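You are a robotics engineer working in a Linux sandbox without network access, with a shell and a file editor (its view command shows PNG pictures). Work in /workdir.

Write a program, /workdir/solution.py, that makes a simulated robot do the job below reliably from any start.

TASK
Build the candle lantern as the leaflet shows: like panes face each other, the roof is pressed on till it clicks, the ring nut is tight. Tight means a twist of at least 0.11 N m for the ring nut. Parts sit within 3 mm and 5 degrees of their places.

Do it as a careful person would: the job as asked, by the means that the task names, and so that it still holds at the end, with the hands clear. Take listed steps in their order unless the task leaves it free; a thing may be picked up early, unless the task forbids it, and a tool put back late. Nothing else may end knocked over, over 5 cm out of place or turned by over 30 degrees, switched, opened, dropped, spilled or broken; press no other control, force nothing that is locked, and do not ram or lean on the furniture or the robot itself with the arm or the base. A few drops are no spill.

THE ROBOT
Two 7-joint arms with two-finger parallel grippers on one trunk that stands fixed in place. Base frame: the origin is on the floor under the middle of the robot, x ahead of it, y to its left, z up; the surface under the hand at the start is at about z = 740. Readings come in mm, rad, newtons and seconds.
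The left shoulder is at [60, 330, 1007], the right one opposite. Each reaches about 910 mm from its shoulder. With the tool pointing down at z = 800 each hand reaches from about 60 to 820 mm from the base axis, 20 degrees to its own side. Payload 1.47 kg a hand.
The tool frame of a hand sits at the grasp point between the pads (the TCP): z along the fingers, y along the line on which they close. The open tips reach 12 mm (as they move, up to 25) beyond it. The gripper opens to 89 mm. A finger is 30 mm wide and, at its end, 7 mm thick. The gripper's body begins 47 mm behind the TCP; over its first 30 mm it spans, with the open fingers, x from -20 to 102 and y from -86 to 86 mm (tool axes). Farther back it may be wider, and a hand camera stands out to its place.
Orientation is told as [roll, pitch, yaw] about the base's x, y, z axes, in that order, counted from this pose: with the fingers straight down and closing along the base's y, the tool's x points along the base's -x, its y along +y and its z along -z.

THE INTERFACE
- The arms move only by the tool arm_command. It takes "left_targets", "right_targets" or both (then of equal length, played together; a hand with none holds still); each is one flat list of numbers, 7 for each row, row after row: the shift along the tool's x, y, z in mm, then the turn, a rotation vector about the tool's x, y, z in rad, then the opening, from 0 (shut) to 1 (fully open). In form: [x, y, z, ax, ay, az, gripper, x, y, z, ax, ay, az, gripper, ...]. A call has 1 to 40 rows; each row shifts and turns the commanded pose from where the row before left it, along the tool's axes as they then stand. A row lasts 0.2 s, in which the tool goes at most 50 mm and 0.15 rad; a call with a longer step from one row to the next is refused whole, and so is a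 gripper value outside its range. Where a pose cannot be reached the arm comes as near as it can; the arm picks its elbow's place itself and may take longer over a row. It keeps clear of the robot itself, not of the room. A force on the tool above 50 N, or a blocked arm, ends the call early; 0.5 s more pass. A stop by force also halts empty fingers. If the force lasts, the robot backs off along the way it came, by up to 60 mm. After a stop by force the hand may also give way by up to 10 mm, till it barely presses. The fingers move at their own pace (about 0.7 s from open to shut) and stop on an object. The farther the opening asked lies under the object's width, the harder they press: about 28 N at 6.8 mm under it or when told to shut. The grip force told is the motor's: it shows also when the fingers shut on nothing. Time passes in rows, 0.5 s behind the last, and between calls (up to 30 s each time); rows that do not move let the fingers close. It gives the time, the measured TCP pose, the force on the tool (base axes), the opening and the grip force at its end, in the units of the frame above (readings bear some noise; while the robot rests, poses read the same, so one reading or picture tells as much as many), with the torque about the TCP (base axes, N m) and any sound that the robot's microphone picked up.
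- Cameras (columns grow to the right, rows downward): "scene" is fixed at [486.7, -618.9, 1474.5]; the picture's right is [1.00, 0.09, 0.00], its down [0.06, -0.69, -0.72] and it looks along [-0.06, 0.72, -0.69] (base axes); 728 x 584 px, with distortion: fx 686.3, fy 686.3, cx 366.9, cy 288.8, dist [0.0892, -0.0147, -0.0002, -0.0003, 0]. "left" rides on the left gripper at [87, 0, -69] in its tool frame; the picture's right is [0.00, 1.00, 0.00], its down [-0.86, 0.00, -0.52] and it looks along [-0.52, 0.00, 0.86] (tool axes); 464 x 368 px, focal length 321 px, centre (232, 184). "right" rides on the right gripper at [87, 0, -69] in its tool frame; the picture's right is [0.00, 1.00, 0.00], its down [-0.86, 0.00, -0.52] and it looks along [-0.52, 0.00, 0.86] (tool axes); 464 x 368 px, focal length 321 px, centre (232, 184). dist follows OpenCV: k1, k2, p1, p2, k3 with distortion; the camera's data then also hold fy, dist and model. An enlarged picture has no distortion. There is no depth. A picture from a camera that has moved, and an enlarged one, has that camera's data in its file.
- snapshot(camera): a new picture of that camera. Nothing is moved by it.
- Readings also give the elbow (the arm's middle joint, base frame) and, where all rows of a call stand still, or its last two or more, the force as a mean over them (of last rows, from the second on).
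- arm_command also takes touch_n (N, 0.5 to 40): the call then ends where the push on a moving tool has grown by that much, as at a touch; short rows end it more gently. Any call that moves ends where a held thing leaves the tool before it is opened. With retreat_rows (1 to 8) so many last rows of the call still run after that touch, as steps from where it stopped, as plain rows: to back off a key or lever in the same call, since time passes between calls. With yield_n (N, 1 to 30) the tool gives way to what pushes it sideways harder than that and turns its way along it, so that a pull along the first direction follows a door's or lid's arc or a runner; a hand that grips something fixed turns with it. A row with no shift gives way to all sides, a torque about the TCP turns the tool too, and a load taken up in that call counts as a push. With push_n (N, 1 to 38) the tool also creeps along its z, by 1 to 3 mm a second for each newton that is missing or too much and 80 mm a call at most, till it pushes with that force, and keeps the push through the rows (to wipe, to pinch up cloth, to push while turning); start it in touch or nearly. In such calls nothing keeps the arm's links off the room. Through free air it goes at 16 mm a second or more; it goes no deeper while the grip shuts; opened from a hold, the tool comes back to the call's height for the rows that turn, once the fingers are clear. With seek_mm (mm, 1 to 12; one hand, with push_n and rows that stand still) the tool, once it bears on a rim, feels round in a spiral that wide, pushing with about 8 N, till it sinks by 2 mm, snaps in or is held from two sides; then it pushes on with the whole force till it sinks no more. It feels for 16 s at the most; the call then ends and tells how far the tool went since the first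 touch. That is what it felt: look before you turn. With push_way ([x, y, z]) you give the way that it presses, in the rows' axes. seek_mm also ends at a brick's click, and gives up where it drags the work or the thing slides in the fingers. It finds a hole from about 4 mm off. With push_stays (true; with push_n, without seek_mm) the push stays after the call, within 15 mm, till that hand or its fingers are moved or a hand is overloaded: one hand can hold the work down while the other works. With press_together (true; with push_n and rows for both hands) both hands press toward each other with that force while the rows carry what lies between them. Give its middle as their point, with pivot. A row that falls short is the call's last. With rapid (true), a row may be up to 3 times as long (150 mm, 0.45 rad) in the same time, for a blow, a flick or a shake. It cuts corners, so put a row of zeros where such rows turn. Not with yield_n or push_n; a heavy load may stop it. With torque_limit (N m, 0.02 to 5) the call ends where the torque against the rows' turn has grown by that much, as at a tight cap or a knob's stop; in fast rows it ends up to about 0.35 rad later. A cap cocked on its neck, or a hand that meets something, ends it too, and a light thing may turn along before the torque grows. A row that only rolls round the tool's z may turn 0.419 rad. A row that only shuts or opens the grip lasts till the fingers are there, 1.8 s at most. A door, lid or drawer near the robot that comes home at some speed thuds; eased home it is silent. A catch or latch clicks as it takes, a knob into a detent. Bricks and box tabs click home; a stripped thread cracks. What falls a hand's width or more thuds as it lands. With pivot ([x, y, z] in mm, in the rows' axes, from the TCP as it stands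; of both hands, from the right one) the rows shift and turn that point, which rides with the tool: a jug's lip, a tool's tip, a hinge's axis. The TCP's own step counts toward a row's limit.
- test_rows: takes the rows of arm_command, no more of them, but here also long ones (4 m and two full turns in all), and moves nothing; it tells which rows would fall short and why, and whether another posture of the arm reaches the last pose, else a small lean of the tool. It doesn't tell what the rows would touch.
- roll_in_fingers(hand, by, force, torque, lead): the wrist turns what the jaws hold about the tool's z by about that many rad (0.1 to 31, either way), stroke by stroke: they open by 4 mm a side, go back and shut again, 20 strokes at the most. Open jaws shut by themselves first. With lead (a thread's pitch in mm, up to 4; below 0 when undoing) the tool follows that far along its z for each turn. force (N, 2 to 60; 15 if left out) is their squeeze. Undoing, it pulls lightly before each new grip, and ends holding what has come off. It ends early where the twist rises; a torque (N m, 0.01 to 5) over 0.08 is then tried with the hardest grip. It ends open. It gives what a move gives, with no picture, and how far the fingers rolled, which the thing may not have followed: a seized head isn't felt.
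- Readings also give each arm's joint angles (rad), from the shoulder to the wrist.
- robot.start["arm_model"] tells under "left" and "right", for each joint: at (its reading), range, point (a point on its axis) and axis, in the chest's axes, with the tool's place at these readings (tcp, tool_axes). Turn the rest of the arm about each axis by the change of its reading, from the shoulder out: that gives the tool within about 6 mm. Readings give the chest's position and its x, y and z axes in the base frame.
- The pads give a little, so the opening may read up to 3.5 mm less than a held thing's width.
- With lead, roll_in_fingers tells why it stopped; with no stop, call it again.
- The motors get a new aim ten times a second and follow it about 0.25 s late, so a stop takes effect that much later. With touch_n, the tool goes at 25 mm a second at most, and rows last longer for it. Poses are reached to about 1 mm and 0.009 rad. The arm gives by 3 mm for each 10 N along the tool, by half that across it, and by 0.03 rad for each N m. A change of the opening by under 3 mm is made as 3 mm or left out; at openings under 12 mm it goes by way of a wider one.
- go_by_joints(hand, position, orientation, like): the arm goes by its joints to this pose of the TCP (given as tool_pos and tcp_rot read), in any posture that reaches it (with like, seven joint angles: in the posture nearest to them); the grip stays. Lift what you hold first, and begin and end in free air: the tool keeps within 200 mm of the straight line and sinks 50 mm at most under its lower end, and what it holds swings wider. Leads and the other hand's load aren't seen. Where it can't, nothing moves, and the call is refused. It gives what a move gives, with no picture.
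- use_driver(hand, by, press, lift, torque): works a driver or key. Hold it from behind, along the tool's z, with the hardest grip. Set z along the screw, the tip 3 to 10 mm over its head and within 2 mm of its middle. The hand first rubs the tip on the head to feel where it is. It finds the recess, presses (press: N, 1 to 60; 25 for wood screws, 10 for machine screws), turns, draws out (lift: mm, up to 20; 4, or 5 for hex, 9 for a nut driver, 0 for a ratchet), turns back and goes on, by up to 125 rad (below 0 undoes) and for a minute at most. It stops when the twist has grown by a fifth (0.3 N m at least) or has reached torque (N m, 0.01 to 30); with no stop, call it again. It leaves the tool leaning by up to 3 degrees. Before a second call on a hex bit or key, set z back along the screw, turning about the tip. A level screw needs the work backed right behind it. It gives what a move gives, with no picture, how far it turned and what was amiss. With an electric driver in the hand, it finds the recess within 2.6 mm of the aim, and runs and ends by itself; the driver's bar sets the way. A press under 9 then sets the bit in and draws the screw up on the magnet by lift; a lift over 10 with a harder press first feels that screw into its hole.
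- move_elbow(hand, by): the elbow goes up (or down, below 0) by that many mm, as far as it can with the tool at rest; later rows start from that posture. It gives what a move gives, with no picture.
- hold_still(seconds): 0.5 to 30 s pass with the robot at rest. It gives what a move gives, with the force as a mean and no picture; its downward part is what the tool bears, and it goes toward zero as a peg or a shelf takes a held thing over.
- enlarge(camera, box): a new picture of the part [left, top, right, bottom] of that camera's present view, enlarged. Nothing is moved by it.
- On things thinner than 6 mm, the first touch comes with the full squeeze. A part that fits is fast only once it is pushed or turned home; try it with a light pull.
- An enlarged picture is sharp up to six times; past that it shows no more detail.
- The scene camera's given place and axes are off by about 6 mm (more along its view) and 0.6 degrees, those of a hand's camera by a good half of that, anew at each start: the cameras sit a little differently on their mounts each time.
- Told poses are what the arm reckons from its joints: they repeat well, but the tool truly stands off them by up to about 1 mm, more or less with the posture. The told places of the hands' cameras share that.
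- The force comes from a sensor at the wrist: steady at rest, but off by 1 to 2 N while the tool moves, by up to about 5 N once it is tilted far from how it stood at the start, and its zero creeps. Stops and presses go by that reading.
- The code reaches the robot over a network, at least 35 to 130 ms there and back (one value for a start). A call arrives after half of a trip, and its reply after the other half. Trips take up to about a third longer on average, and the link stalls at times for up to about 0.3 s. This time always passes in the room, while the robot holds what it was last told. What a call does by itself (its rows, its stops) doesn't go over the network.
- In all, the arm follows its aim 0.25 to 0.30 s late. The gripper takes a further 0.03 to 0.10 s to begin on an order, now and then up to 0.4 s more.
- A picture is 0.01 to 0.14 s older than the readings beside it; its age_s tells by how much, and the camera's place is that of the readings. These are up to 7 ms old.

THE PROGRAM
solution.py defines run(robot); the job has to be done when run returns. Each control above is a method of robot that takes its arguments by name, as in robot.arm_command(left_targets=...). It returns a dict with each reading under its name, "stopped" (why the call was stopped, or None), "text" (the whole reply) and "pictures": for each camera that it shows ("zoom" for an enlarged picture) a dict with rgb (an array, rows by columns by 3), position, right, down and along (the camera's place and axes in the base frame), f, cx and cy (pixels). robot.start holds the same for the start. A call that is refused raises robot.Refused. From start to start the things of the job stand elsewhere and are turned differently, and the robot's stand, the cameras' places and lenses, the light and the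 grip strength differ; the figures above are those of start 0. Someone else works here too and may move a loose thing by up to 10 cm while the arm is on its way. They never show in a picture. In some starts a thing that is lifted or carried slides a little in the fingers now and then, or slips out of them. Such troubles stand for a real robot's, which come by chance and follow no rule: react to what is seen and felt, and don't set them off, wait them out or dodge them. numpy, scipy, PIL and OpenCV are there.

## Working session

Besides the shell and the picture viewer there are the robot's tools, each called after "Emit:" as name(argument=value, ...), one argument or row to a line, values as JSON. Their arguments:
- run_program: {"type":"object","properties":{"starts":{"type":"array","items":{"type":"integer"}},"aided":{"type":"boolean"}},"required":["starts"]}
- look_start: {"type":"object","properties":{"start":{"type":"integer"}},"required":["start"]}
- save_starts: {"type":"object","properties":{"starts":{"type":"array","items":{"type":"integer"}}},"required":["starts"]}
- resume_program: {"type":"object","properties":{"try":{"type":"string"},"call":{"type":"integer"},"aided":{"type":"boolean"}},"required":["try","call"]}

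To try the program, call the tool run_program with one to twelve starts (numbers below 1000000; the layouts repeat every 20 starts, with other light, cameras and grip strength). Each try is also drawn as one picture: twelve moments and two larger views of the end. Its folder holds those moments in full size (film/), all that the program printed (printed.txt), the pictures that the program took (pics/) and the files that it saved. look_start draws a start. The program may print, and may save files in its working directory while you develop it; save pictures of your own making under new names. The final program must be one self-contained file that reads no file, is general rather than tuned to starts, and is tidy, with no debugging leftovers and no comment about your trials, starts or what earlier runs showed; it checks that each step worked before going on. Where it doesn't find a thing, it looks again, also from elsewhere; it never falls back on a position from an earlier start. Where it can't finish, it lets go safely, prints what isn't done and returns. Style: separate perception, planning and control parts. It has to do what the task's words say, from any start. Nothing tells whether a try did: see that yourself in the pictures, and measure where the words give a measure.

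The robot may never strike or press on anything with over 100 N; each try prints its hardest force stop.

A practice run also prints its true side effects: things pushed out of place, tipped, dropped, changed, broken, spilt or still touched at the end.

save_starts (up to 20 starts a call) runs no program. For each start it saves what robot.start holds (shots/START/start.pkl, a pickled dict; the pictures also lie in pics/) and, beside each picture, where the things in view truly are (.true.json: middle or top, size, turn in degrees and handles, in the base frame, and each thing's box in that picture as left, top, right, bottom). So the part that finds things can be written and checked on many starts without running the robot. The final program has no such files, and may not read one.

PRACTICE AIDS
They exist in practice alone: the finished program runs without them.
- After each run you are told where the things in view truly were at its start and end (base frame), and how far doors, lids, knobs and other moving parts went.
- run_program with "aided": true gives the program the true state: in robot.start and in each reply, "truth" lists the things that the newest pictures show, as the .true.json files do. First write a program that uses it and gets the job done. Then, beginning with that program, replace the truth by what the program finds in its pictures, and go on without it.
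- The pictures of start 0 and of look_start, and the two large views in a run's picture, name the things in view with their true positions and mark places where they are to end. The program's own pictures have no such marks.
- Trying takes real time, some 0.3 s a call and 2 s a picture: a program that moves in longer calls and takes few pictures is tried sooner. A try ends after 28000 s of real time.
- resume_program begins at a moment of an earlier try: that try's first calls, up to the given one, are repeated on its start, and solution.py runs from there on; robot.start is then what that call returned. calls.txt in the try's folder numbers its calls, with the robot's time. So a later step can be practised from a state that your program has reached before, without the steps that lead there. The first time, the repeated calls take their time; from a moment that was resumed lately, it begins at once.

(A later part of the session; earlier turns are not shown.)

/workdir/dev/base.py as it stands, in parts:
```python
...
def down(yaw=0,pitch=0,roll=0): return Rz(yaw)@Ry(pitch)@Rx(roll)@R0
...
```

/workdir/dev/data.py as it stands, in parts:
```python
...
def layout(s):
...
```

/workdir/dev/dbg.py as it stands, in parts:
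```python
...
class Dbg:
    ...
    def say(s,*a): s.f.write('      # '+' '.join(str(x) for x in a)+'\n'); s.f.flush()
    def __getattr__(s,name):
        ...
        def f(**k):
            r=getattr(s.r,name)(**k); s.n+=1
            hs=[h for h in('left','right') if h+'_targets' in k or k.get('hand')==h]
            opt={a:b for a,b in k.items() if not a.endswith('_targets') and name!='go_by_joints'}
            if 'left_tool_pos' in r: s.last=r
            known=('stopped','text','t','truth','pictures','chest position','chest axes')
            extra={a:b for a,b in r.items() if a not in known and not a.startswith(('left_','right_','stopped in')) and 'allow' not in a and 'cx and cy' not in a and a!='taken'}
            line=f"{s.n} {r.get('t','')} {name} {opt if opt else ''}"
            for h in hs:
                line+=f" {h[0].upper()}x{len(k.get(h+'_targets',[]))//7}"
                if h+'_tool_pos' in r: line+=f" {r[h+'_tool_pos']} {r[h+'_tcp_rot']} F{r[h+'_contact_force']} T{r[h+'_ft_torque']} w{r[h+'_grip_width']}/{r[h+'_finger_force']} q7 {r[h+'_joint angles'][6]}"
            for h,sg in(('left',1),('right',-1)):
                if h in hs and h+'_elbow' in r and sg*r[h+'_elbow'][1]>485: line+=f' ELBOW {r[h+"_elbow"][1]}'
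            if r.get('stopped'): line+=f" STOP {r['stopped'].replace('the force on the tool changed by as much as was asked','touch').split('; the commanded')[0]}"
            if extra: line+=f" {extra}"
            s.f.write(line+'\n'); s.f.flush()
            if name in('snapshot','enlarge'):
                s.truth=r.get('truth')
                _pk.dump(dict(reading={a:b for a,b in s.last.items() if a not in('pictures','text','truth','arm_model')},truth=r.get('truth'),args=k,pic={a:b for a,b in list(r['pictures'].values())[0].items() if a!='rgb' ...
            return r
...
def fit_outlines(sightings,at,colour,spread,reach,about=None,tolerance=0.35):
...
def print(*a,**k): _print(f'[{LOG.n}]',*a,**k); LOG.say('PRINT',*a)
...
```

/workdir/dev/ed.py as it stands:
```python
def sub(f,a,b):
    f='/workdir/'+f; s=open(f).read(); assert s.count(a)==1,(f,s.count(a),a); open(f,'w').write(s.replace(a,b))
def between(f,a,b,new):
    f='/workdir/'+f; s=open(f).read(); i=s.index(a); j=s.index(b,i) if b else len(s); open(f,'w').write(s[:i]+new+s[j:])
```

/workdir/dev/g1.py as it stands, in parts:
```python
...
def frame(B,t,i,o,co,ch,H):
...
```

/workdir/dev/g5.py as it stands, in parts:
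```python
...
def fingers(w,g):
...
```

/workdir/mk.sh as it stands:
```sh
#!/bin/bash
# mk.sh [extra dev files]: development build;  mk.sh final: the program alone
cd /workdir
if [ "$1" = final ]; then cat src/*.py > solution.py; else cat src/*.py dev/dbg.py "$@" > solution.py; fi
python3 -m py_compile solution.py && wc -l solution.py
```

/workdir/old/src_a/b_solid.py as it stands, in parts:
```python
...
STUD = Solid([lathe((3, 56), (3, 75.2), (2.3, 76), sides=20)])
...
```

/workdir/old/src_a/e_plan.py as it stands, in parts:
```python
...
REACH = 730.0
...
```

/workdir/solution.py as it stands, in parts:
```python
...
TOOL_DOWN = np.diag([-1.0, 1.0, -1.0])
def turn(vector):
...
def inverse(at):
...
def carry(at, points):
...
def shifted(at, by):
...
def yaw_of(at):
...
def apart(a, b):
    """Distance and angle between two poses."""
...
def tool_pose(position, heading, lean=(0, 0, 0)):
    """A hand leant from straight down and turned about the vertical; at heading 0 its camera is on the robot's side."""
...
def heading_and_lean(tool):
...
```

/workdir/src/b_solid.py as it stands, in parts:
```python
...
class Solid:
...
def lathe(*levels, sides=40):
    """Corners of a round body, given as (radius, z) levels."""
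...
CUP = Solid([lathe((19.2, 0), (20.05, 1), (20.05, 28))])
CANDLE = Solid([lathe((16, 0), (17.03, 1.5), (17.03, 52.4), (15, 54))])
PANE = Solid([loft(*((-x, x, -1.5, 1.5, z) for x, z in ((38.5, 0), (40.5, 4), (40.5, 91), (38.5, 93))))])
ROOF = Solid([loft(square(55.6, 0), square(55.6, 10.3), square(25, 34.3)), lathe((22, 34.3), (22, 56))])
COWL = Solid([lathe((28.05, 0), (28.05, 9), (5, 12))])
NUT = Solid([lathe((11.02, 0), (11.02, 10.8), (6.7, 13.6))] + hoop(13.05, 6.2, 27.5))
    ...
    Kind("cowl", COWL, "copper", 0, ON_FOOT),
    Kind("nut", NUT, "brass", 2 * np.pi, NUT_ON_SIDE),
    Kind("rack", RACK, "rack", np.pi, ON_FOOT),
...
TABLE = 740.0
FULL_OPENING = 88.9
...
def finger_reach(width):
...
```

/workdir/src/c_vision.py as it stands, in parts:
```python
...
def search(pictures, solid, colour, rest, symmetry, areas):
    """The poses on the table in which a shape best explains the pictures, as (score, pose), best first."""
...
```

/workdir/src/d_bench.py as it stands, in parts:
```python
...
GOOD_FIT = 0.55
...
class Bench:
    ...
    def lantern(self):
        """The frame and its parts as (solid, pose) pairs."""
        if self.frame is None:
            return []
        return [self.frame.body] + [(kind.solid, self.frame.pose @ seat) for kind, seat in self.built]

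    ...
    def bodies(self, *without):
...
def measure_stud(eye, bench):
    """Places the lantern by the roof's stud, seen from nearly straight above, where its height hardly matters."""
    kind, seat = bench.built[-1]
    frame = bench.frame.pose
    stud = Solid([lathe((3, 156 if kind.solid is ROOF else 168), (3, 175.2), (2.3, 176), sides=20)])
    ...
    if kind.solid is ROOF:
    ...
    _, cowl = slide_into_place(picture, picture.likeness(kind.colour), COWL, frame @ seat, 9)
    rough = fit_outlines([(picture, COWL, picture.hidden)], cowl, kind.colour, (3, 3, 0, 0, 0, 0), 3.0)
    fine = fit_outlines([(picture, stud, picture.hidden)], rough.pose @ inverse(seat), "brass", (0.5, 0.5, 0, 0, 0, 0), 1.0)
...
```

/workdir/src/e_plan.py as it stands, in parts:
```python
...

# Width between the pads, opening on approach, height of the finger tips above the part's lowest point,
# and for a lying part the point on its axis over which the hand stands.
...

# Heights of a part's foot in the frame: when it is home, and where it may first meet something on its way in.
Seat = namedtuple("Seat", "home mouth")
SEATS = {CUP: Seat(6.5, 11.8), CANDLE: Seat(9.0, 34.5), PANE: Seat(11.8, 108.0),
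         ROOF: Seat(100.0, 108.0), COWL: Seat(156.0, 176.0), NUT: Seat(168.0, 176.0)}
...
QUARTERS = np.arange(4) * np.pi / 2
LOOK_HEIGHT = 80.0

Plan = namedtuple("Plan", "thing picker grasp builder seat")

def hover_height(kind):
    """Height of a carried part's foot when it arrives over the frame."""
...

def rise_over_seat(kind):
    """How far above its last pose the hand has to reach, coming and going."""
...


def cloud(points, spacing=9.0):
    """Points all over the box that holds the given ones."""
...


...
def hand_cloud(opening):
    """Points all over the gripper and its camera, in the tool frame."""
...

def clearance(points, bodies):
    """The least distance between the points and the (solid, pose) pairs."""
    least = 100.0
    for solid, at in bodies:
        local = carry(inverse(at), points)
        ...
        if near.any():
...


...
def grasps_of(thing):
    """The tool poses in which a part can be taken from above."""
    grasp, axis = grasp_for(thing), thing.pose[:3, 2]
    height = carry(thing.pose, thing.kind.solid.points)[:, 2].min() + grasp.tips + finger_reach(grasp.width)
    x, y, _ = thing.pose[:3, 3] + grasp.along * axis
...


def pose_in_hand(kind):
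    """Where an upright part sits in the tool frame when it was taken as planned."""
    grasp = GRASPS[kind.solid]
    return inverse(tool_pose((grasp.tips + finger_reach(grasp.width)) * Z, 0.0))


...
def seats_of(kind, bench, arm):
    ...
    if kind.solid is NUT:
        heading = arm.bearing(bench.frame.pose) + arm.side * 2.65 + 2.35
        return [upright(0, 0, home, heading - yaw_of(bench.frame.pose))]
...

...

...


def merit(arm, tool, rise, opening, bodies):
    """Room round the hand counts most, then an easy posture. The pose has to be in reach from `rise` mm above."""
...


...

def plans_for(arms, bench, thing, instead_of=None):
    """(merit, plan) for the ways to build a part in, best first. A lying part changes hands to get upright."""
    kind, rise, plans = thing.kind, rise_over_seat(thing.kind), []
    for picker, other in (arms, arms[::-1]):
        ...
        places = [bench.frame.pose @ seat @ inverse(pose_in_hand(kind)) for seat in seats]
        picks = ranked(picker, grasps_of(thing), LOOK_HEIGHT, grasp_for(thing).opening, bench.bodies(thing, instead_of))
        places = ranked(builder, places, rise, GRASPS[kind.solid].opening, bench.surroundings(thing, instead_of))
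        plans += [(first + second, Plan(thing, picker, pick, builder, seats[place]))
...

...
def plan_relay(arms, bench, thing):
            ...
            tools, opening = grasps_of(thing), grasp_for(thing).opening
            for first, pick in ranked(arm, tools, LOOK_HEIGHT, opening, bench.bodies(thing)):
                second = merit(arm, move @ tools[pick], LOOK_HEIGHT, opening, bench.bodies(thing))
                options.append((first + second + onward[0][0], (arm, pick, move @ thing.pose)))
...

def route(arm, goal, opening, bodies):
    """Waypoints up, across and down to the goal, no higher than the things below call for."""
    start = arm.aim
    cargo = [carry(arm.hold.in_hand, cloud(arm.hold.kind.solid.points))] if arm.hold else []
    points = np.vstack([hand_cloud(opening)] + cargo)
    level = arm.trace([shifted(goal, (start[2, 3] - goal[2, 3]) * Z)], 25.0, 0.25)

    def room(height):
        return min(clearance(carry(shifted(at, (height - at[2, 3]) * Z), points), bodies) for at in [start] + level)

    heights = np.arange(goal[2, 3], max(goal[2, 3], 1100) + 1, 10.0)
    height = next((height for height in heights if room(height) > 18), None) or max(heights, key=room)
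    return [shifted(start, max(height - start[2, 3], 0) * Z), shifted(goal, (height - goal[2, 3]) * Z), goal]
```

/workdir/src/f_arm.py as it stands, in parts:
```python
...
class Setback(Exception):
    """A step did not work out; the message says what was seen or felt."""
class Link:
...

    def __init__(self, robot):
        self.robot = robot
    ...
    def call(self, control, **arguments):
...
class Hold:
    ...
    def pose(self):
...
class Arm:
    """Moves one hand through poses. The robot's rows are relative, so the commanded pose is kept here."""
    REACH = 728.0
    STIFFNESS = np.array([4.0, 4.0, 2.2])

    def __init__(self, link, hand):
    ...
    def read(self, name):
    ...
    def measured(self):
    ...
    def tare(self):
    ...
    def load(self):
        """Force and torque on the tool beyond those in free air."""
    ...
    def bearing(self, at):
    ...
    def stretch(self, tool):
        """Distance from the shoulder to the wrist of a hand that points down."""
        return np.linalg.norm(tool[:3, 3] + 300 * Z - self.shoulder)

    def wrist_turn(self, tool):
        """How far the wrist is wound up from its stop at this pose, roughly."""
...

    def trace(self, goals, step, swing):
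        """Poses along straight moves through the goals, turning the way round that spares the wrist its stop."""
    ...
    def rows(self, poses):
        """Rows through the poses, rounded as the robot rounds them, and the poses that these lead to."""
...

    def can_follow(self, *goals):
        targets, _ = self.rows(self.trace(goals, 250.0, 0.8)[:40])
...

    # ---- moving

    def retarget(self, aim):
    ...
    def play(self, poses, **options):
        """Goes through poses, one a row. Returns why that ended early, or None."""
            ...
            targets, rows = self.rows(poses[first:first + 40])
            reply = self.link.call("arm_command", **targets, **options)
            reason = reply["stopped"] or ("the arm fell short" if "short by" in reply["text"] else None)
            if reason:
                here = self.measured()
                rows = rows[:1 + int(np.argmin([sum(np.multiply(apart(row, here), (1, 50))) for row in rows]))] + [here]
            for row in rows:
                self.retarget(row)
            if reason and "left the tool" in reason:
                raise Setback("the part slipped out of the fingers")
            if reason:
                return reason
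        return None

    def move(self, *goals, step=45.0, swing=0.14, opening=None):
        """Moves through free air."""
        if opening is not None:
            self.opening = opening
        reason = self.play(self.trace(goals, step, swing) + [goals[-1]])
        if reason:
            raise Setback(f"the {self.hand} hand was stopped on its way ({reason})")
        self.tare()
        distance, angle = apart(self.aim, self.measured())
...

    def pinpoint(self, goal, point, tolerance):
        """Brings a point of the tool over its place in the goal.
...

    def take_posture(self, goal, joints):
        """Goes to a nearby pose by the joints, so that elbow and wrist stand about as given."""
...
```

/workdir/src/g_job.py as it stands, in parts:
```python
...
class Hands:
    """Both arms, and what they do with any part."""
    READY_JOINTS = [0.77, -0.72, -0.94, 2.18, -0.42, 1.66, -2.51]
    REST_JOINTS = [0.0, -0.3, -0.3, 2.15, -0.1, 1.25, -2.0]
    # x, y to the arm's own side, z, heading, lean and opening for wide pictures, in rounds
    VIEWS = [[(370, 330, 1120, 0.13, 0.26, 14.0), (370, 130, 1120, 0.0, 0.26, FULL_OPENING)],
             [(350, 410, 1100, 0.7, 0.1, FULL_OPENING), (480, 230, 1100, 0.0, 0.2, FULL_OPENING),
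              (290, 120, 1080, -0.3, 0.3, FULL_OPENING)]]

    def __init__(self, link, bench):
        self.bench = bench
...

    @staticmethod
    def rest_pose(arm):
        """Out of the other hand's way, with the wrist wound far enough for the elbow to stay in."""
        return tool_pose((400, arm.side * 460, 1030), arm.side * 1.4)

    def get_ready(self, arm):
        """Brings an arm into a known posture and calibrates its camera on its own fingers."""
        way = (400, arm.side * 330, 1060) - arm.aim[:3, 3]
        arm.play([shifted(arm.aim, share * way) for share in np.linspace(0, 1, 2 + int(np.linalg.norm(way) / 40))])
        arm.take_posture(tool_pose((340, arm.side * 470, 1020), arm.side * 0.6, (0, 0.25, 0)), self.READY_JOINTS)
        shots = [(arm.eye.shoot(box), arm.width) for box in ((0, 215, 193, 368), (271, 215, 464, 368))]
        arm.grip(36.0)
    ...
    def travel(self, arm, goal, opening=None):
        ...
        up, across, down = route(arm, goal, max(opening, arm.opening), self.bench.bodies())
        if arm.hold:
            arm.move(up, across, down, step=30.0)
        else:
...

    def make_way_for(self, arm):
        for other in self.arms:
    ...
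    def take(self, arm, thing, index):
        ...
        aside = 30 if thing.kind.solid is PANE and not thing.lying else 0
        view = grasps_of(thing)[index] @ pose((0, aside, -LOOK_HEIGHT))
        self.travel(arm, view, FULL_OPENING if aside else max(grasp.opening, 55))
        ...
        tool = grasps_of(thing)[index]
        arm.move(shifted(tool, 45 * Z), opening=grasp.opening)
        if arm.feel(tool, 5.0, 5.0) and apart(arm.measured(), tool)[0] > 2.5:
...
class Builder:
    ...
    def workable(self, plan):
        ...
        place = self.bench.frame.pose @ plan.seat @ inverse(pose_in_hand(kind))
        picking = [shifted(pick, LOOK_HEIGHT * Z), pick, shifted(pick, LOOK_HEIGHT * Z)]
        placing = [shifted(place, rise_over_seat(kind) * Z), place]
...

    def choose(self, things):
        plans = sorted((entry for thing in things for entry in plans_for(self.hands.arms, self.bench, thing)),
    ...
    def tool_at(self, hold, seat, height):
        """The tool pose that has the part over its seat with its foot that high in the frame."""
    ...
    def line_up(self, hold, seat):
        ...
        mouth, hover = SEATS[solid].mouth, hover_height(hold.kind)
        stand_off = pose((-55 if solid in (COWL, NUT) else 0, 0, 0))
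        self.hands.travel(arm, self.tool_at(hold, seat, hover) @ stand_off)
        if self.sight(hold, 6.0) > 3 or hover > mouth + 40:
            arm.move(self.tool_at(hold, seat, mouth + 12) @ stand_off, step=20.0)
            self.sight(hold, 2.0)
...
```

View /tmp/m.png

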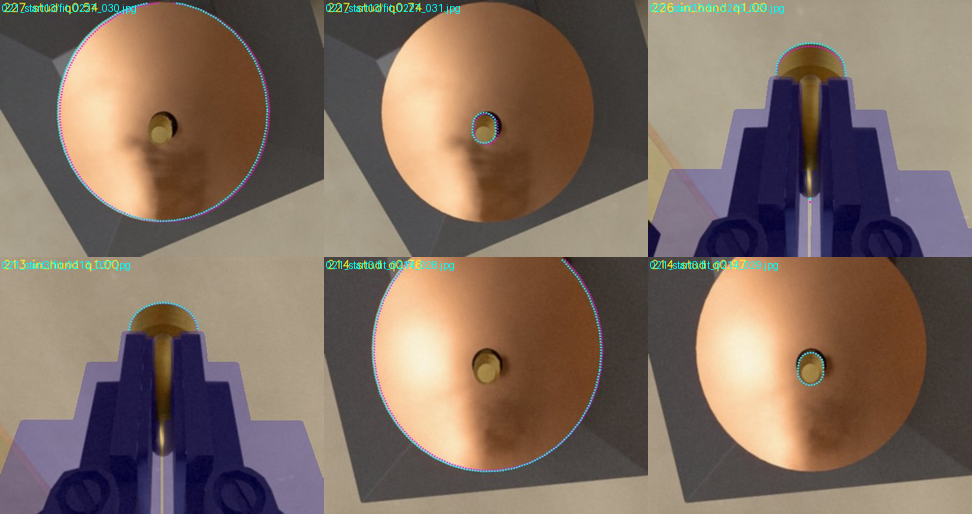

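```bash
cd /workdir && grep -B3 "left the tool" runs/*/log.txt | grep -v "enlarge\|snapshot" | sed 's/F\[.*\] w/w/; s/arm_command//; s/runs.//; s/.log.txt//' | cut -c1-190; python3 - <<'E'
import pickle
for s in range(20):
    d=pickle.load(open(f'/workdir/shots/{s}/start.pkl','rb'))
    print(s,[round(v) for v in d['left_tool_pos']],round(d['left_elbow'][1]),[round(v,1) for v in d['left_joint angles']][::2],[round(v) for v in d['right_tool_pos']],round(d['right_elbow'][1]),[round(v,1) for v in d['right_joint angles']][::2])
E
```

```text
006_start0-29 35.0   Lx2 [387.2, 95.1, 822.6] [-0.002, 0.005, 0.526] w58.0/0.1 q7 -2.0
006_start0-30 37.4  {'touch_n': 5.0} Lx9 [387.1, 95.0, 777.4] [-0.002, 0.005, 0.526] w58.0/0.0 q7 -2.002
006_start0-31 38.8   Lx2 [387.2, 95.2, 777.9] [-0.002, 0.005, 0.526] w40.4/23.8 q7 -2.002
006_start0:32 41.7   Lx12 [506.6, 10.0, 905.3] [-0.005, 0.002, 0.583] w30.8/0.1 q7 -1.95 STOP stopped in row 12 (left hand): the held thing left the tool; the commanded pose is now the measu
--
006_start0-    ~~~~~~~~^^^^^^^^^^^^^^^^^^^^^^^^^^^^^^^^^^^^^^^^^^^^^^^^^^^^^^^^^^^^^^^^^
006_start0-  File "solution.py", line 958, in move
006_start0-    raise Setback(f"the {self.hand} hand was stopped on its way ({reason})")
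006_start0:<run_path>.Setback: the left hand was stopped on its way (stopped in row 12 (left hand): the held thing left the tool; the commanded pose is now the measured one)
--
016_start4-33 41.1   Rx2 [530.5, -114.5, 822.5] [-0.002, -0.002, -0.265] w57.6/0.1 q7 -2.7
016_start4-34 43.7  {'touch_n': 5.0} Rx9 [530.3, -114.3, 777.6] [-0.002, -0.002, -0.265] w57.6/0.1 q7 -2.744
016_start4-35 45.5   Rx2 [530.2, -114.5, 777.6] [-0.002, -0.002, -0.265] w40.4/27.3 q7 -2.745
016_start4:36 47.5   Rx13 [505.3, -65.4, 911.7] [0.002, 0.001, -0.318] w30.8/0.0 q7 -2.433 STOP stopped in row 8 (right hand): the held thing left the tool {'heard': 'thud'}
--
016_start4-61 79.0   Rx2 [533.1, -108.6, 821.6] [0.002, 0.0, -0.262] w57.6/0.1 q7 -2.688
016_start4-62 81.4  {'touch_n': 5.0} Rx9 [533.4, -107.8, 776.6] [0.002, 0.0, -0.262] w57.6/0.0 q7 -2.745
016_start4-63 82.6   Rx2 [533.0, -107.8, 776.3] [0.002, 0.0, -0.262] w40.0/21.8 q7 -2.747
016_start4:64 85.9   Rx13 [453.4, 30.8, 909.5] [-0.002, -0.003, -0.407] w31.2/0.1 q7 -2.147 STOP stopped in row 13 (right hand): the held thing left the tool {'heard': 'thud'}
--
016_start6-140 224.1   Lx3 [425.3, 182.3, 882.1] [-0.002, -0.003, 0.004] w23.6/0.1 q7 -2.47
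016_start6-141 226.5  {'touch_n': 5.0} Lx9 [425.1, 182.5, 837.6] [-0.002, -0.003, 0.004] w23.6/0.0 q7 -2.599
016_start6-142 227.9   Lx2 [425.4, 184.0, 837.4] [0.009, -0.002, 0.002] w3.1/24.9 q7 -2.597
016_start6:143 229.3   Lx13 [425.3, 182.4, 955.6] [0.0, 0.0, 0.002] w0.0/22.9 q7 -2.417 STOP stopped in row 5 (left hand): the held thing left the tool
--
017_start4-      # fit measure_in_hand dark q0.99 n203 d[ 0.03 -0.   -0.02] r[ 0.   -0.01  0.  ] at[ 349.   -155.98  769.49] yaw-20.4
017_start4-      # HELD roof est d[-0.4 -0.1  0.2] r[0.  0.1 0.1] | true d[ -0.1  -0.  -10.3] tilt 0 yaw 0
017_start4:129 141.8   Rx37 [347.8, -155.2, 845.5] [0.0, 0.003, -1.297] w34.0/0.0 q7 -1.248 STOP stopped in row 8 (right hand): the held thing left the tool
--
018_start16-117 176.6   Rx3 [472.1, 133.8, 882.5] [-0.004, 0.0, -0.002] w23.5/0.0 q7 -2.484
018_start16-118 179.1  {'touch_n': 5.0} Rx9 [472.6, 133.8, 837.8] [-0.004, 0.0, -0.002] w23.5/0.0 q7 -2.508
018_start16-119 180.5   Rx2 [472.6, 133.9, 837.7] [-0.002, 0.0, -0.002] w2.9/25.0 q7 -2.51
018_start16:120 182.1   Rx16 [472.4, 133.9, 944.6] [-0.004, 0.0, -0.002] w0.0/22.2 q7 -2.466 STOP stopped in row 5 (right hand): the held thing left the tool
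--
021_start13-122 183.2   Rx3 [523.1, 82.1, 883.8] [0.0, -0.002, -0.002] w15.6/0.0 q7 -2.553
021_start13-123 185.8  {'touch_n': 5.0} Rx10 [523.4, 82.6, 839.3] [0.0, -0.002, -0.002] w15.6/0.0 q7 -2.56
021_start13-124 187.2   Rx2 [523.4, 82.6, 839.2] [0.0, -0.002, -0.002] w2.8/24.8 q7 -2.56
021_start13:125 188.5   Rx18 [523.0, 82.0, 947.4] [0.002, -0.004, -0.002] w0.0/22.9 q7 -2.534 STOP stopped in row 5 (right hand): the held thing left the tool
0 [429, 173, 1030] 359 [0.7, -0.3, -0.1, -2.7] [440, -144, 1059] -400 [1.5, -0.9, -0.3, -2.5]
1 [440, 142, 1018] 341 [0.7, -0.2, -0.0, -2.6] [410, -280, 1108] -513 [1.4, -0.8, -0.5, -2.4]
2 [443, 228, 1062] 419 [1.2, -0.8, -0.3, -2.6] [371, -126, 1100] -395 [1.0, -0.4, -0.1, -2.4]
3 [418, 198, 1011] 371 [0.7, -0.3, -0.1, -2.7] [356, -163, 1103] -434 [1.1, -0.4, -0.2, -2.4]
4 [310, 643, 1018] 328 [-0.5, -0.3, -0.1, 2.3] [379, -96, 1094] -357 [0.8, -0.1, -0.0, -2.5]
5 [386, 254, 1092] 492 [1.3, -0.7, -0.4, -2.5] [388, -54, 1088] -326 [0.6, 0.1, 0.0, -2.5]
6 [398, 236, 1059] 506 [1.4, -0.8, -0.5, -2.4] [448, -118, 1015] -326 [0.6, -0.1, -0.0, -2.6]
7 [430, 467, 1080] 254 [-1.2, 0.7, 0.2, 2.6] [463, 1, 1062] -274 [0.5, 0.2, -0.0, -2.4]
8 [458, 390, 1055] 203 [-1.4, 1.0, 0.4, 2.6] [457, -74, 1018] -304 [0.5, 0.1, 0.0, -2.6]
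9 [240, 688, 1083] 292 [-1.6, 0.4, 0.1, 1.9] [390, -44, 1091] -321 [0.6, 0.1, 0.0, -2.4]
10 [375, 112, 1088] 386 [1.1, -0.4, -0.1, -2.4] [402, -229, 1039] -486 [1.3, -0.8, -0.5, -2.4]
11 [417, 202, 1013] 373 [0.7, -0.3, -0.1, -2.7] [427, -178, 1071] -434 [1.5, -0.8, -0.3, -2.4]
12 [487, 452, 1036] 300 [-1.2, 0.8, 0.1, 2.8] [463, -10, 1067] -280 [0.5, 0.2, -0.0, -2.5]
13 [404, 223, 1089] 383 [0.6, -0.3, -0.1, -2.7] [430, -170, 998] -423 [1.4, -0.9, -0.3, -2.4]
14 [457, 277, 1025] 439 [1.2, -0.9, -0.4, -2.7] [440, -144, 1047] -394 [1.5, -0.9, -0.2, -2.5]
15 [423, 334, 1006] 429 [0.8, -0.7, -0.3, -2.9] [390, -38, 1070] -319 [0.7, 0.1, 0.0, -2.4]
16 [358, 160, 1094] 429 [1.1, -0.4, -0.2, -2.4] [444, -127, 1013] -337 [0.8, -0.3, -0.0, -2.6]
17 [404, 225, 1033] 496 [1.4, -0.8, -0.5, -2.4] [455, -83, 1050] -308 [0.5, 0.1, 0.0, -2.6]
18 [356, 162, 1093] 415 [0.9, -0.3, -0.1, -2.5] [431, -169, 1068] -425 [1.5, -0.9, -0.3, -2.4]
19 [380, 97, 1060] 364 [0.9, -0.2, -0.1, -2.5] [387, -254, 1053] -505 [1.3, -0.7, -0.5, -2.4]
```

```bash
cd /workdir && grep -h "test_rows" runs/*/log.txt | sed 's/^[0-9]* *[0-9.]* test_rows *[LR]x[0-9]*//' | sed 's/[0-9][0-9.]*/N/g' | sort | uniq -c | sort -rn | cut -c1-420 | head; grep -h "HELD" runs/018*/log.txt runs/021*/log.txt | python3 -c "
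import sys,re
for l in sys.stdin:
    m=re.search(r'HELD (.*) est d\[(.*?)\] r\[(.*?)\] \| true d\[(.*?)\] tilt (\d+) yaw (\S+)',l)
    if not m: continue
    e=[float(v) for v in m[2].split()]; t=[float(v) for v in m[4].split()]
    if m[1]=='roof': t[2]+=10
    if max(map(abs,e+t))>2.2 or (int(m[5])>1 and m[1]!='nut'): print(l.strip())
"; grep -h go_by runs/021_start1/log.txt | cut -c1-100 | head -4
```

```text
    240  {'every row is in reach': ''}
     17  {'right hand would fall short': 'row N, N, N (row N: the arm would meet the other arm; short by N mm and N rad; another posture of the arm reaches the last pose)'}
     11  {'right hand would fall short': 'row N, N, N (row N: the arm would meet the other arm; short by N mm and N rad; no clear posture reaches the last pose from here; it does with the tool turned by [N, -N, N] rad about the base axes)'}
      5  {'right hand would fall short': 'row N, N, N, N (row N: the arm would meet the other arm; short by N mm and N rad; another posture of the arm reaches the last pose)'}
      4  {'right hand would fall short': 'row N, N, N (row N: the arm would meet the other arm; short by N mm and N rad; no clear posture reaches the last pose from here; it does with the tool turned by [-N, -N, N] rad about the base axes)'}
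      3  {'left hand would fall short': 'row N, N, N, N (row N: joint N at its end (N is at the shoulder); short by N mm and N rad; another posture of the arm reaches the last pose)'}
      2  {'right hand would fall short': 'row N, N, N, N, N (row N: the arm would meet the other arm; short by N mm and N rad; no clear posture reaches the last pose from here; it does with the tool turned by [N, -N, N] rad about the base axes)'}
      2  {'right hand would fall short': 'row N, N, N, N (row N: the arm would meet the other arm; short by N mm and N rad; no clear posture reaches the last pose from here; it does with the tool turned by [N, N, N] rad about the base axes)'}
      2  {'right hand would fall short': 'row N, N, N, N (row N: the arm would meet the other arm; short by N mm and N rad; no clear posture reaches the last pose from here; it does with the tool turned by [N, -N, N] rad about the base axes)'}
      2  {'left hand would fall short': 'row N, N, N, N, N (row N: joint N at its end (N is at the shoulder); short by N mm and N rad; another posture of the arm reaches the last pose)'}
# HELD cup est d[ 1.   0.  -2.3] r[-0.   0.2 -0. ] | true d[ 1.  -0.5 -2.4] tilt 0 yaw 6
# HELD orange pane est d[0.  0.  4.5] r[0. 0. 0.] | true d[ 0.2 -1.4  4.3] tilt 0 yaw -0
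# HELD green pane est d[0.  0.  5.5] r[0. 0. 0.] | true d[-0.3 -0.2  5. ] tilt 1 yaw 0
# HELD nut est d[-0.6  0.1 -1.6] r[-0.  -0.4 -0. ] | true d[ 0.1  0.1 -2.9] tilt 0 yaw -0
# HELD nut est d[0.6 0.  0.7] r[-0.   0.3 -0. ] | true d[2.8 0.5 0. ] tilt 1 yaw -0
# HELD cup est d[ 0.7 -0.  -3. ] r[ 0.   0.5 -0. ] | true d[ 0.5 -0.5 -3.1] tilt 0 yaw 24
# HELD cup est d[ 0.9 -0.  -3.2] r[ 0.   0.6 -0. ] | true d[ 0.6  0.7 -2.8] tilt 0 yaw 24
# HELD orange pane est d[ 0.   0.  19.5] r[0. 0. 0.] | true d[ 0.6  0.3 12.5] tilt 1 yaw 0
# HELD green pane est d[0.  0.  7.5] r[0. 0. 0.] | true d[ 0.1 -0.1  5.3] tilt 0 yaw 0
# HELD orange pane est d[ 0.  0. -3.] r[0. 0. 0.] | true d[-1.  -0.4 -0.2] tilt 0 yaw -0
# HELD nut est d[ 1.  0. -0.] r[-0.   0.9  0. ] | true d[ 2.3  0.  -1.5] tilt 0 yaw 1
2 4.1 go_by_joints  Lx0 [340.4, 469.3, 1019.9] [-0.004, 0.249, 0.604] F[-0.4, 0.0, 0.2] T[0.0, -0.06
9 11.1 go_by_joints  Rx0 [340.0, -470.5, 1020.3] [0.001, 0.251, -0.595] F[-0.1, 0.1, 0.1] T[0.0, -0.
60 84.5 go_by_joints  Lx0 [400.1, 460.3, 1029.6] [0.0, 0.0, 1.402] F[-0.4, 0.3, 0.7] T[-0.05, -0.06,
185 299.5 go_by_joints  Rx0 [400.0, -459.9, 1029.6] [-0.004, 0.0, -1.398] F[-0.1, 0.0, 0.2] T[0.02, 
```

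```bash
cd /workdir && cp -r src old/src_b && python3 - <<'E'
exec(open('/workdir/dev/ed.py').read())
f='src/f_arm.py'
sub(f,"    REACH = 728.0\n","    REACH = 728.0\n    WRIST = np.array([0.0, 0.0, -300.0])\n")
sub(f,'''        """Distance from the shoulder to the wrist of a hand that points down."""
        return np.linalg.norm(tool[:3, 3] + 300 * Z - self.shoulder)''','''        """Distance from the shoulder to the wrist."""
        return np.linalg.norm(carry(tool, self.WRIST) - self.shoulder)''')
sub(f,'''    def trace(self, goals, step, swing):''','''    def arc(self, goal):
        """About where a move by the joints leads: the wrist goes round the shoulder, and the hand swings on it."""
        def polar(tool, heading):
            x, y, z = carry(tool, self.WRIST) - self.shoulder
            return np.hypot(x, y), np.arctan2(y, x), z, heading, *heading_and_lean(tool)[1]

        ends = polar(self.aim, self.heading), polar(goal, self.bearing(goal) + self.side * self.wrist_turn(goal))
        return [tool_pose(self.shoulder + turn(bearing * Z) @ (radius, 0, z), heading, lean) @ pose(-self.WRIST)
                for radius, bearing, z, heading, *lean in np.linspace(*ends, 24)]

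    def trace(self, goals, step, swing):''')
between(f,"    def can_follow(","    # ---- moving",'''    def can_reach(self, goal):
        targets, _ = self.rows(self.trace([goal], 250.0, 0.8))
        text = self.link.call("test_rows", **targets)["text"]
        return "fall short" not in text or "another posture of the arm reaches" in text

''')
between(f,"    def take_posture(",None,'''    def swing(self, goal):
        """Goes to a pose by the joints, into a posture with the elbow up. Long straight moves would let it drift outward."""
        orientation = Rotation.from_matrix(goal[:3, :3] @ TOOL_DOWN).as_euler("xyz")
        facing = self.bearing(goal @ pose(self.WRIST))
        like = [-self.side * facing, 0.0, 0.0, 2.0, 0.0, 1.2, self.wrist_turn(goal) - np.pi]
        try:
            reply = self.link.call("go_by_joints", hand=self.hand, position=goal[:3, 3].tolist(),
                                   orientation=orientation.tolist(), like=[float(angle) for angle in like])
        except Setback:
            return self.move(goal, step=30.0)
        self.heading = self.bearing(self.measured()) + self.side * (self.read("joint angles")[6] + np.pi)
        self.retarget(self.measured() if reply["stopped"] else goal)
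        self.arrive(reply["stopped"])
''')
sub(f,'''            if reason and "left the tool" in reason:
                raise Setback("the part slipped out of the fingers")
            if reason:
                return reason
        return None
''','''            if reason:
                return self.heed(reason)
        return None

    @staticmethod
    def heed(reason):
        if "left the tool" in reason:
            raise Setback("the part slipped out of the fingers")
        return reason

    def arrive(self, reason):
        """Ends a move through free air, for which any reason to stop is a setback."""
        if reason:
            raise Setback(f"the {self.hand} hand was stopped on its way ({self.heed(reason)})")
        self.tare()
        distance, angle = apart(self.aim, self.measured())
        if distance > 1.5 or angle > 0.015:
            self.retarget(self.measured())
''')
between(f,"        reason = self.play(self.trace(goals, step, swing) + [goals[-1]])","    def pinpoint(","        self.arrive(self.play(self.trace(goals, step, swing) + [goals[-1]]))\n\n")

f='src/e_plan.py'
between(f,"# Width between the pads","# Heights of a part's foot",'''# Width between the pads, opening on approach, heights of the finger tips above the part's lowest point (the deepest
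# grasp first), and for a lying part the point on its axis over which the hand stands.
Grasp = namedtuple("Grasp", "width opening tips along", defaults=[0.0])
GRASPS = {CUP: Grasp(40.1, 58.0, [9.5]), CANDLE: Grasp(34.0, 52.0, [29.0]), PANE: Grasp(3.0, 16.0, [54.0, 70.0]),
          ROOF: Grasp(44.0, 64.0, [36.0]), COWL: Grasp(56.1, 72.0, [1.8]), NUT: Grasp(6.2, 30.0, [20.0])}
SIDE_GRASPS = {NUT: Grasp(22.0, 38.0, [2.0], -4.0)}

''')
sub(f,"LOOK_HEIGHT = 80.0\n","LOOK_HEIGHT = 80.0\nLOOKING = pose((0, 0, -LOOK_HEIGHT))\n")
between(f,"def rise_over_seat","def cloud(",'''def stand_off(kind):
    """The step from over the seat to where the hand looks at it: for the stud, the camera goes straight above."""
    return pose((-55 if kind.solid in (COWL, NUT) else 0, 0, 0))


def coming_in(kind):
    """The steps from the hand's last pose in the frame to those it has to reach coming and going."""
    above = pose(-max(hover_height(kind) - SEATS[kind.solid].home, 45.0) * Z)
    return [above, above @ stand_off(kind)]


''')
between(f,"    height = carry(thing.pose, thing.kind.solid.points)","def pose_in_hand",'''    lowest = carry(thing.pose, thing.kind.solid.points)[:, 2].min()
    x, y, _ = thing.pose[:3, 3] + grasp.along * axis
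    headings = ([np.arctan2(-axis[1], -axis[0])] if thing.lying else
                yaw_of(thing.pose) + np.arange(0, 2 * np.pi, thing.kind.symmetry or np.pi / 12))
    return [tool_pose((x, y, lowest + tips + finger_reach(grasp.width)), heading) for tips in grasp.tips for heading in headings]


''')
sub(f,"tool_pose((grasp.tips + finger_reach","tool_pose((grasp.tips[0] + finger_reach")
sub(f,"arm.side * 2.65 + 2.35","arm.side * 3.1 + 2.0")
between(f,"def merit(","def plans_for(",'''def merit(arm, tool, steps, opening, bodies):
    """Room round the hand counts most, then an easy posture. The poses those steps away have to be in reach too."""
    stretch, wound = max(arm.stretch(tool @ step) for step in steps), arm.wrist_turn(tool)
    if stretch > arm.REACH or not 0.15 < wound < 5.6:
        return -np.inf
    room = clearance(carry(tool, hand_cloud(opening)), bodies)
    return min(room, 8) * 4 + min(room, 22) - 1.5 * abs(wound - 1.2) - stretch / 60 - max(stretch - 660, 0) / 6


def ranked(arm, tools, steps, opening, bodies):
    """(merit, index) of the best tool poses that may be in reach; a deeper grasp counts for more."""
    deepest = min(tool[2, 3] for tool in tools)
    merits = [(merit(arm, tool, steps, opening, bodies) - (tool[2, 3] - deepest), index) for index, tool in enumerate(tools)]
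    return sorted((entry for entry in merits if np.isfinite(entry[0])), reverse=True)[:3]


''')
sub(f,"kind, rise, plans = thing.kind, rise_over_seat(thing.kind), []","kind, plans = thing.kind, []")
sub(f,"ranked(picker, grasps_of(thing), LOOK_HEIGHT,","ranked(picker, grasps_of(thing), [LOOKING],")
sub(f,"ranked(builder, places, rise,","ranked(builder, places, coming_in(kind),")
sub(f,"ranked(arm, tools, LOOK_HEIGHT,","ranked(arm, tools, [LOOKING],")
sub(f,"tools[pick], LOOK_HEIGHT,","tools[pick], [LOOKING],")
between(f,"    level = arm.trace(","    heights = ",'''    level = shifted(goal, (start[2, 3] - goal[2, 3]) * Z)
    swept = np.vstack([carry(at, points) for at in arm.arc(level) + arm.trace([level], 40.0, 0.4)])

    def room(height):
        return clearance(swept + (height - start[2, 3]) * Z, bodies, 25.0)

''')
sub(f,"room(height) > 18), None)","room(height) > 20), None)")
sub(f,'''def clearance(points, bodies):
    """The least distance between the points and the (solid, pose) pairs."""
    least = 100.0
''','''def clearance(points, bodies, least=60.0):
    """The least distance between the points and the (solid, pose) pairs, as far as it is under `least`."""
''')

f='src/g_job.py'
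between(f,"    READY_JOINTS =","    def __init__",'''    # x, y to the arm's own side, z, heading, lean and opening for wide pictures, in rounds
    VIEWS = [[(370, 330, 1120, 0.22, 0.26, 14.0), (370, 130, 1120, 0.0, 0.26, FULL_OPENING)],
             [(330, 430, 1100, 0.6, 0.1, FULL_OPENING), (480, 230, 1100, 0.0, 0.2, FULL_OPENING),
              (290, 120, 1080, -0.3, 0.3, FULL_OPENING)]]

''')
between(f,"    @staticmethod\n    def rest_pose","        shots = [",'''    @staticmethod
    def rest_pose(arm):
        return tool_pose((340, arm.side * 460, 1020), arm.side * 0.7, (0, 0.25, 0))

    def get_ready(self, arm):
        """Brings an arm to its rest and calibrates its camera on its own fingers."""
        outside = arm.aim[1, 3] - np.clip(arm.aim[1, 3], -480, 480)
        if outside:
            arm.play([shifted(arm.aim, -way * Y) for way in np.linspace(0, outside, 2 + int(abs(outside) / 40))])
        arm.swing(self.rest_pose(arm))
''')
between(f,"        if arm.hold:\n            arm.move(up, across","    def make_way_for",'''        distance, angle = apart(up, across)
        if distance < 80 and angle < 0.3:
            return arm.move(up, across, down, step=30.0, opening=opening)
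        if apart(arm.aim, up)[0] > 1:
            arm.move(up, step=30.0)
        arm.swing(across)
        if apart(across, down)[0] > 1 or opening != arm.opening:
            arm.move(down, step=30.0, opening=opening)

    def park(self, arm):
        if apart(arm.aim, self.rest_pose(arm))[0] > 20:
            self.travel(arm, self.rest_pose(arm))

''')
sub(f,"view = grasps_of(thing)[index] @ pose((0, aside, -LOOK_HEIGHT))","view = grasps_of(thing)[index] @ LOOKING @ pose(aside * Y)")
sub(f,"arm.move(shifted(tool, 45 * Z), opening=grasp.opening)","arm.move(shifted(tool, 50 * Z), opening=grasp.opening)")
between(f,"        picking = [shifted","    def choose(",'''        self.hands.make_way_for(plan.picker)
        if not plan.picker.can_reach(pick @ LOOKING):
            return False
        self.hands.make_way_for(plan.builder)
        return all(plan.builder.can_reach(place @ step) for step in coming_in(kind))

''')
sub(f,'''        stand_off = pose((-55 if solid in (COWL, NUT) else 0, 0, 0))
        self.hands.travel(arm, self.tool_at(hold, seat, hover) @ stand_off)''','''        self.hands.travel(arm, self.tool_at(hold, seat, hover) @ stand_off(hold.kind))''')
sub(f,"mouth + 12) @ stand_off,","mouth + 12) @ stand_off(hold.kind),")
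f='src/d_bench.py'
between(f,"    rough = fit_outlines([(picture, COWL",None,'''    rough = fit_outlines([(picture, COWL, picture.hidden)], cowl, kind.colour, (3, 3, 1.5, 0, 0, 0), 3.0)
    under_cowl = rough.pose @ inverse(seat)
    fine = fit_outlines([(picture, stud, picture.hidden)], under_cowl, "brass", (0.8, 0.8, 0, 0, 0, 0), 1.2)
    found = fine.pose if fine.quality > GOOD_FIT else under_cowl
    return rough._replace(pose=shifted(frame, (found - frame)[:3, 3] * (1, 1, 0)))


''')
f='dev/dbg.py'
sub(f,"q7 {r[h+'_joint angles'][6]}\"","q{[round(v,1) for v in r[h+'_joint angles'][::2]]}\"")
sub(f,"sg*r[h+'_elbow'][1]>485","sg*r[h+'_elbow'][1]>440")
sub(f,"            r=getattr(s.r,name)(**k); s.n+=1\n","            try: r=getattr(s.r,name)(**k)\n            except s.Refused as e: s.say('REFUSED',name,str(e)[:200]); raise\n            s.n+=1\n")
E
sed -i 's/Kind("nut", NUT, "brass", 2 \* np.pi, NUT_ON_SIDE)/Kind("nut", NUT, "brass", 2 * np.pi, NUT_ON_SIDE)/' src/b_solid.py; ./mk.sh; python3 -m pyflakes solution.py 2>/dev/null | head; grep -n "rise_over\|take_posture\|can_follow" solution.py; cat dev/off.py | head -20
```

```text
1710 solution.py
import sys,time
for f in ('a_head','b_solid','c_vision'): exec(open(f'/workdir/src/{f}.py').read())
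exec(open('/workdir/dev/data.py').read())
np.set_printoptions(precision=2,suppress=True,linewidth=200)
def toolof(d):
    h=d['args']['camera']; p=d['pic']; u,_,vt=np.linalg.svd(np.column_stack([p['right'],p['down'],p['along']]))
    return pose(d['reading'][h+'_tool_pos'],u@vt@CAMERA_MOUNT[:3,:3].T)
def wof(d): return d['reading'][d['args']['camera']+'_grip_width']
def sheet(ims,cols,f):
    h=max(i.shape[0] for i in ims); w=max(i.shape[1] for i in ims); W=np.zeros((h*((len(ims)+cols-1)//cols),w*cols,3),np.uint8)
    for k,i in enumerate(ims): W[h*(k//cols):h*(k//cols)+i.shape[0],w*(k%cols):w*(k%cols)+i.shape[1]]=i
    cv2.imwrite(f,W[:,:,::-1])
def draw(p,items,hidden=None,scale=1,gamma=.75):
    im=cv2.resize((255*(p.rgb/255)**gamma).astype(np.uint8),None,fx=scale,fy=scale,interpolation=cv2.INTER_CUBIC)
    for so,at in items:
        for q in (outline(p,so,at,p.hidden if hidden is None else hidden)[1]+.5)*scale-.5: cv2.circle(im,(int(q[0]*16),int(q[1]*16)),12,(0,255,255),-1,cv2.LINE_AA,4)
    return im
```

```bash
cd /workdir && python3 - <<'E'
exec(open('/workdir/dev/ed.py').read())
f='src/e_plan.py'
between(f,"def route(",None,'''def route(arm, goal, opening, bodies):
    """Waypoints up, across and down to the goal; the way across clears any loose thing, and the given bodies."""
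    start = arm.aim
    cargo = [carry(arm.hold.in_hand, cloud(arm.hold.kind.solid.points))] if arm.hold else []
    points = np.vstack([hand_cloud(opening)] + cargo)
    level = shifted(goal, (start[2, 3] - goal[2, 3]) * Z)
    swept = np.vstack([carry(at, points) for at in arm.arc(level) + arm.trace([level], 40.0, 0.4)]) - start[2, 3] * Z

    def room(height):
        return clearance(swept + height * Z, bodies, 25.0)

    lowest = max(TABLE + CARRY_HEIGHT - swept[:, 2].min(), min(start[2, 3], goal[2, 3]))
    heights = np.arange(lowest, max(lowest, 1100) + 1, 5.0)
    height = next((height for height in heights if room(height) > 20), None) or max(heights, key=room)
    return [shifted(at, max(height - at[2, 3], 0) * Z) for at in (start, goal)] + [goal]


''')
sub(f,"LOOK_HEIGHT = 80.0\nLOOKING = pose((0, 0, -LOOK_HEIGHT))\n","CARRY_HEIGHT = 122.0\nLOOKING = pose(-80 * Z)\nLIFTED = pose(-(CARRY_HEIGHT + 8) * Z)\n")
s=open(f).read().replace("[LOOKING]","[LIFTED]"); open(f,'w').write(s)
sub(f,"SEATS[kind.solid].home, 45.0) * Z)","SEATS[kind.solid].home, 65.0 if kind.solid is ROOF else 48.0) * Z)")
sub('src/g_job.py',"can_reach(pick @ LOOKING)","can_reach(pick @ LIFTED)")
sub('src/b_solid.py',"COWL = Solid(","STUD = Solid([lathe((3, 56), (3, 76), sides=8)])\nCOWL = Solid(")
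sub('src/d_bench.py',"        return [self.frame.body] + [(kind.solid, self.frame.pose @ seat) for kind, seat in self.built]",
"""        parts = [(kind.solid, self.frame.pose @ seat) for kind, seat in self.built]
        return [self.frame.body] + parts + [(STUD, at) for solid, at in parts if solid is ROOF]""")
E
./mk.sh; cat > dev/p1.py <<'E'
# offline: plans for all layouts from the true places
import json,pickle,time
src=''.join(open(f'/workdir/src/{f}.py').read() for f in ('a_head','b_solid','c_vision','d_bench','e_plan','f_arm','g_job')); exec(src)
exec(open('/workdir/dev/data.py').read())
print(layout(0))
E
cat dev/data.py; python3 dev/p1.py | cut -c1-900
```

```text
1714 solution.py
import glob,pickle,cv2,numpy as np,json,os
def shots(run):
    """records of a run: reading, truth, args, pic (with rgb), n"""
    P=sorted(glob.glob(run+'/p[0-9][0-9][0-9]*.pkl'),key=lambda f:int(os.path.basename(f)[1:-4])); I=sorted([f for f in glob.glob(run+'/pics/*.png') if not os.path.basename(f).startswith('000_')],key=lambda f:int(os.path.basename(f).split('_')[0]))
    I=I[len(I)-len(P):]; out=[]
    for p,i in zip(P,I):
        d=pickle.load(open(p,'rb')); d['pic']['rgb']=cv2.imread(i)[:,:,::-1].copy(); d['n']=int(os.path.basename(p)[1:-4]); d['file']=i; out.append(d)
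    return out
def layout(s):
    th={}
    for c in ['scene','left','right']:
        for t in json.load(open(f'/workdir/shots/{s%20}/pics/000_{c}.true.json'))['things']: th[(t['name'],tuple(t['centre']))]=t
    return list(th.values())
[{'name': 'lantern frame', 'centre': [506.0, 11.0, 794.0], 'size': [110.0, 110.0, 108.0], 'yaw': 123.0, 'tilt': 0, 'foot_top_z': [740.0, 848.0], 'box': [294, 63, 453, 221]}, {'name': 'votive cup', 'centre': [387.0, 96.0, 754.0], 'size': [40.0, 40.0, 28.0], 'yaw': -173.0, 'tilt': 0, 'foot_top_z': [740.0, 768.0], 'box': [433, 0, 464, 45]}, {'name': 'votive candle', 'centre': [357.0, 21.0, 767.0], 'size': [34.0, 34.0, 54.0], 'yaw': 155.0, 'tilt': 0, 'foot_top_z': [740.0, 794.0], 'box': [375, 0, 426, 10]}, {'name': 'orange glass pane', 'centre': [474.0, 288.0, 792.0], 'size': [81.0, 3.0, 93.0], 'yaw': 0.0, 'tilt': 0, 'foot_top_z': [746.0, 839.0]}, {'name': 'green glass pane', 'centre': [474.0, 184.0, 792.0], 'size': [81.0, 3.0, 93.0], 'yaw': 0.0, 'tilt': 0, 'foot_top_z': [746.0, 839.0]}, {'name': 'orange glass pane', 'centre': [474.0, 236.0, 792.0], 'size': [81.0, 3.0, 93.0], 'yaw': 0.0, 'ti
```

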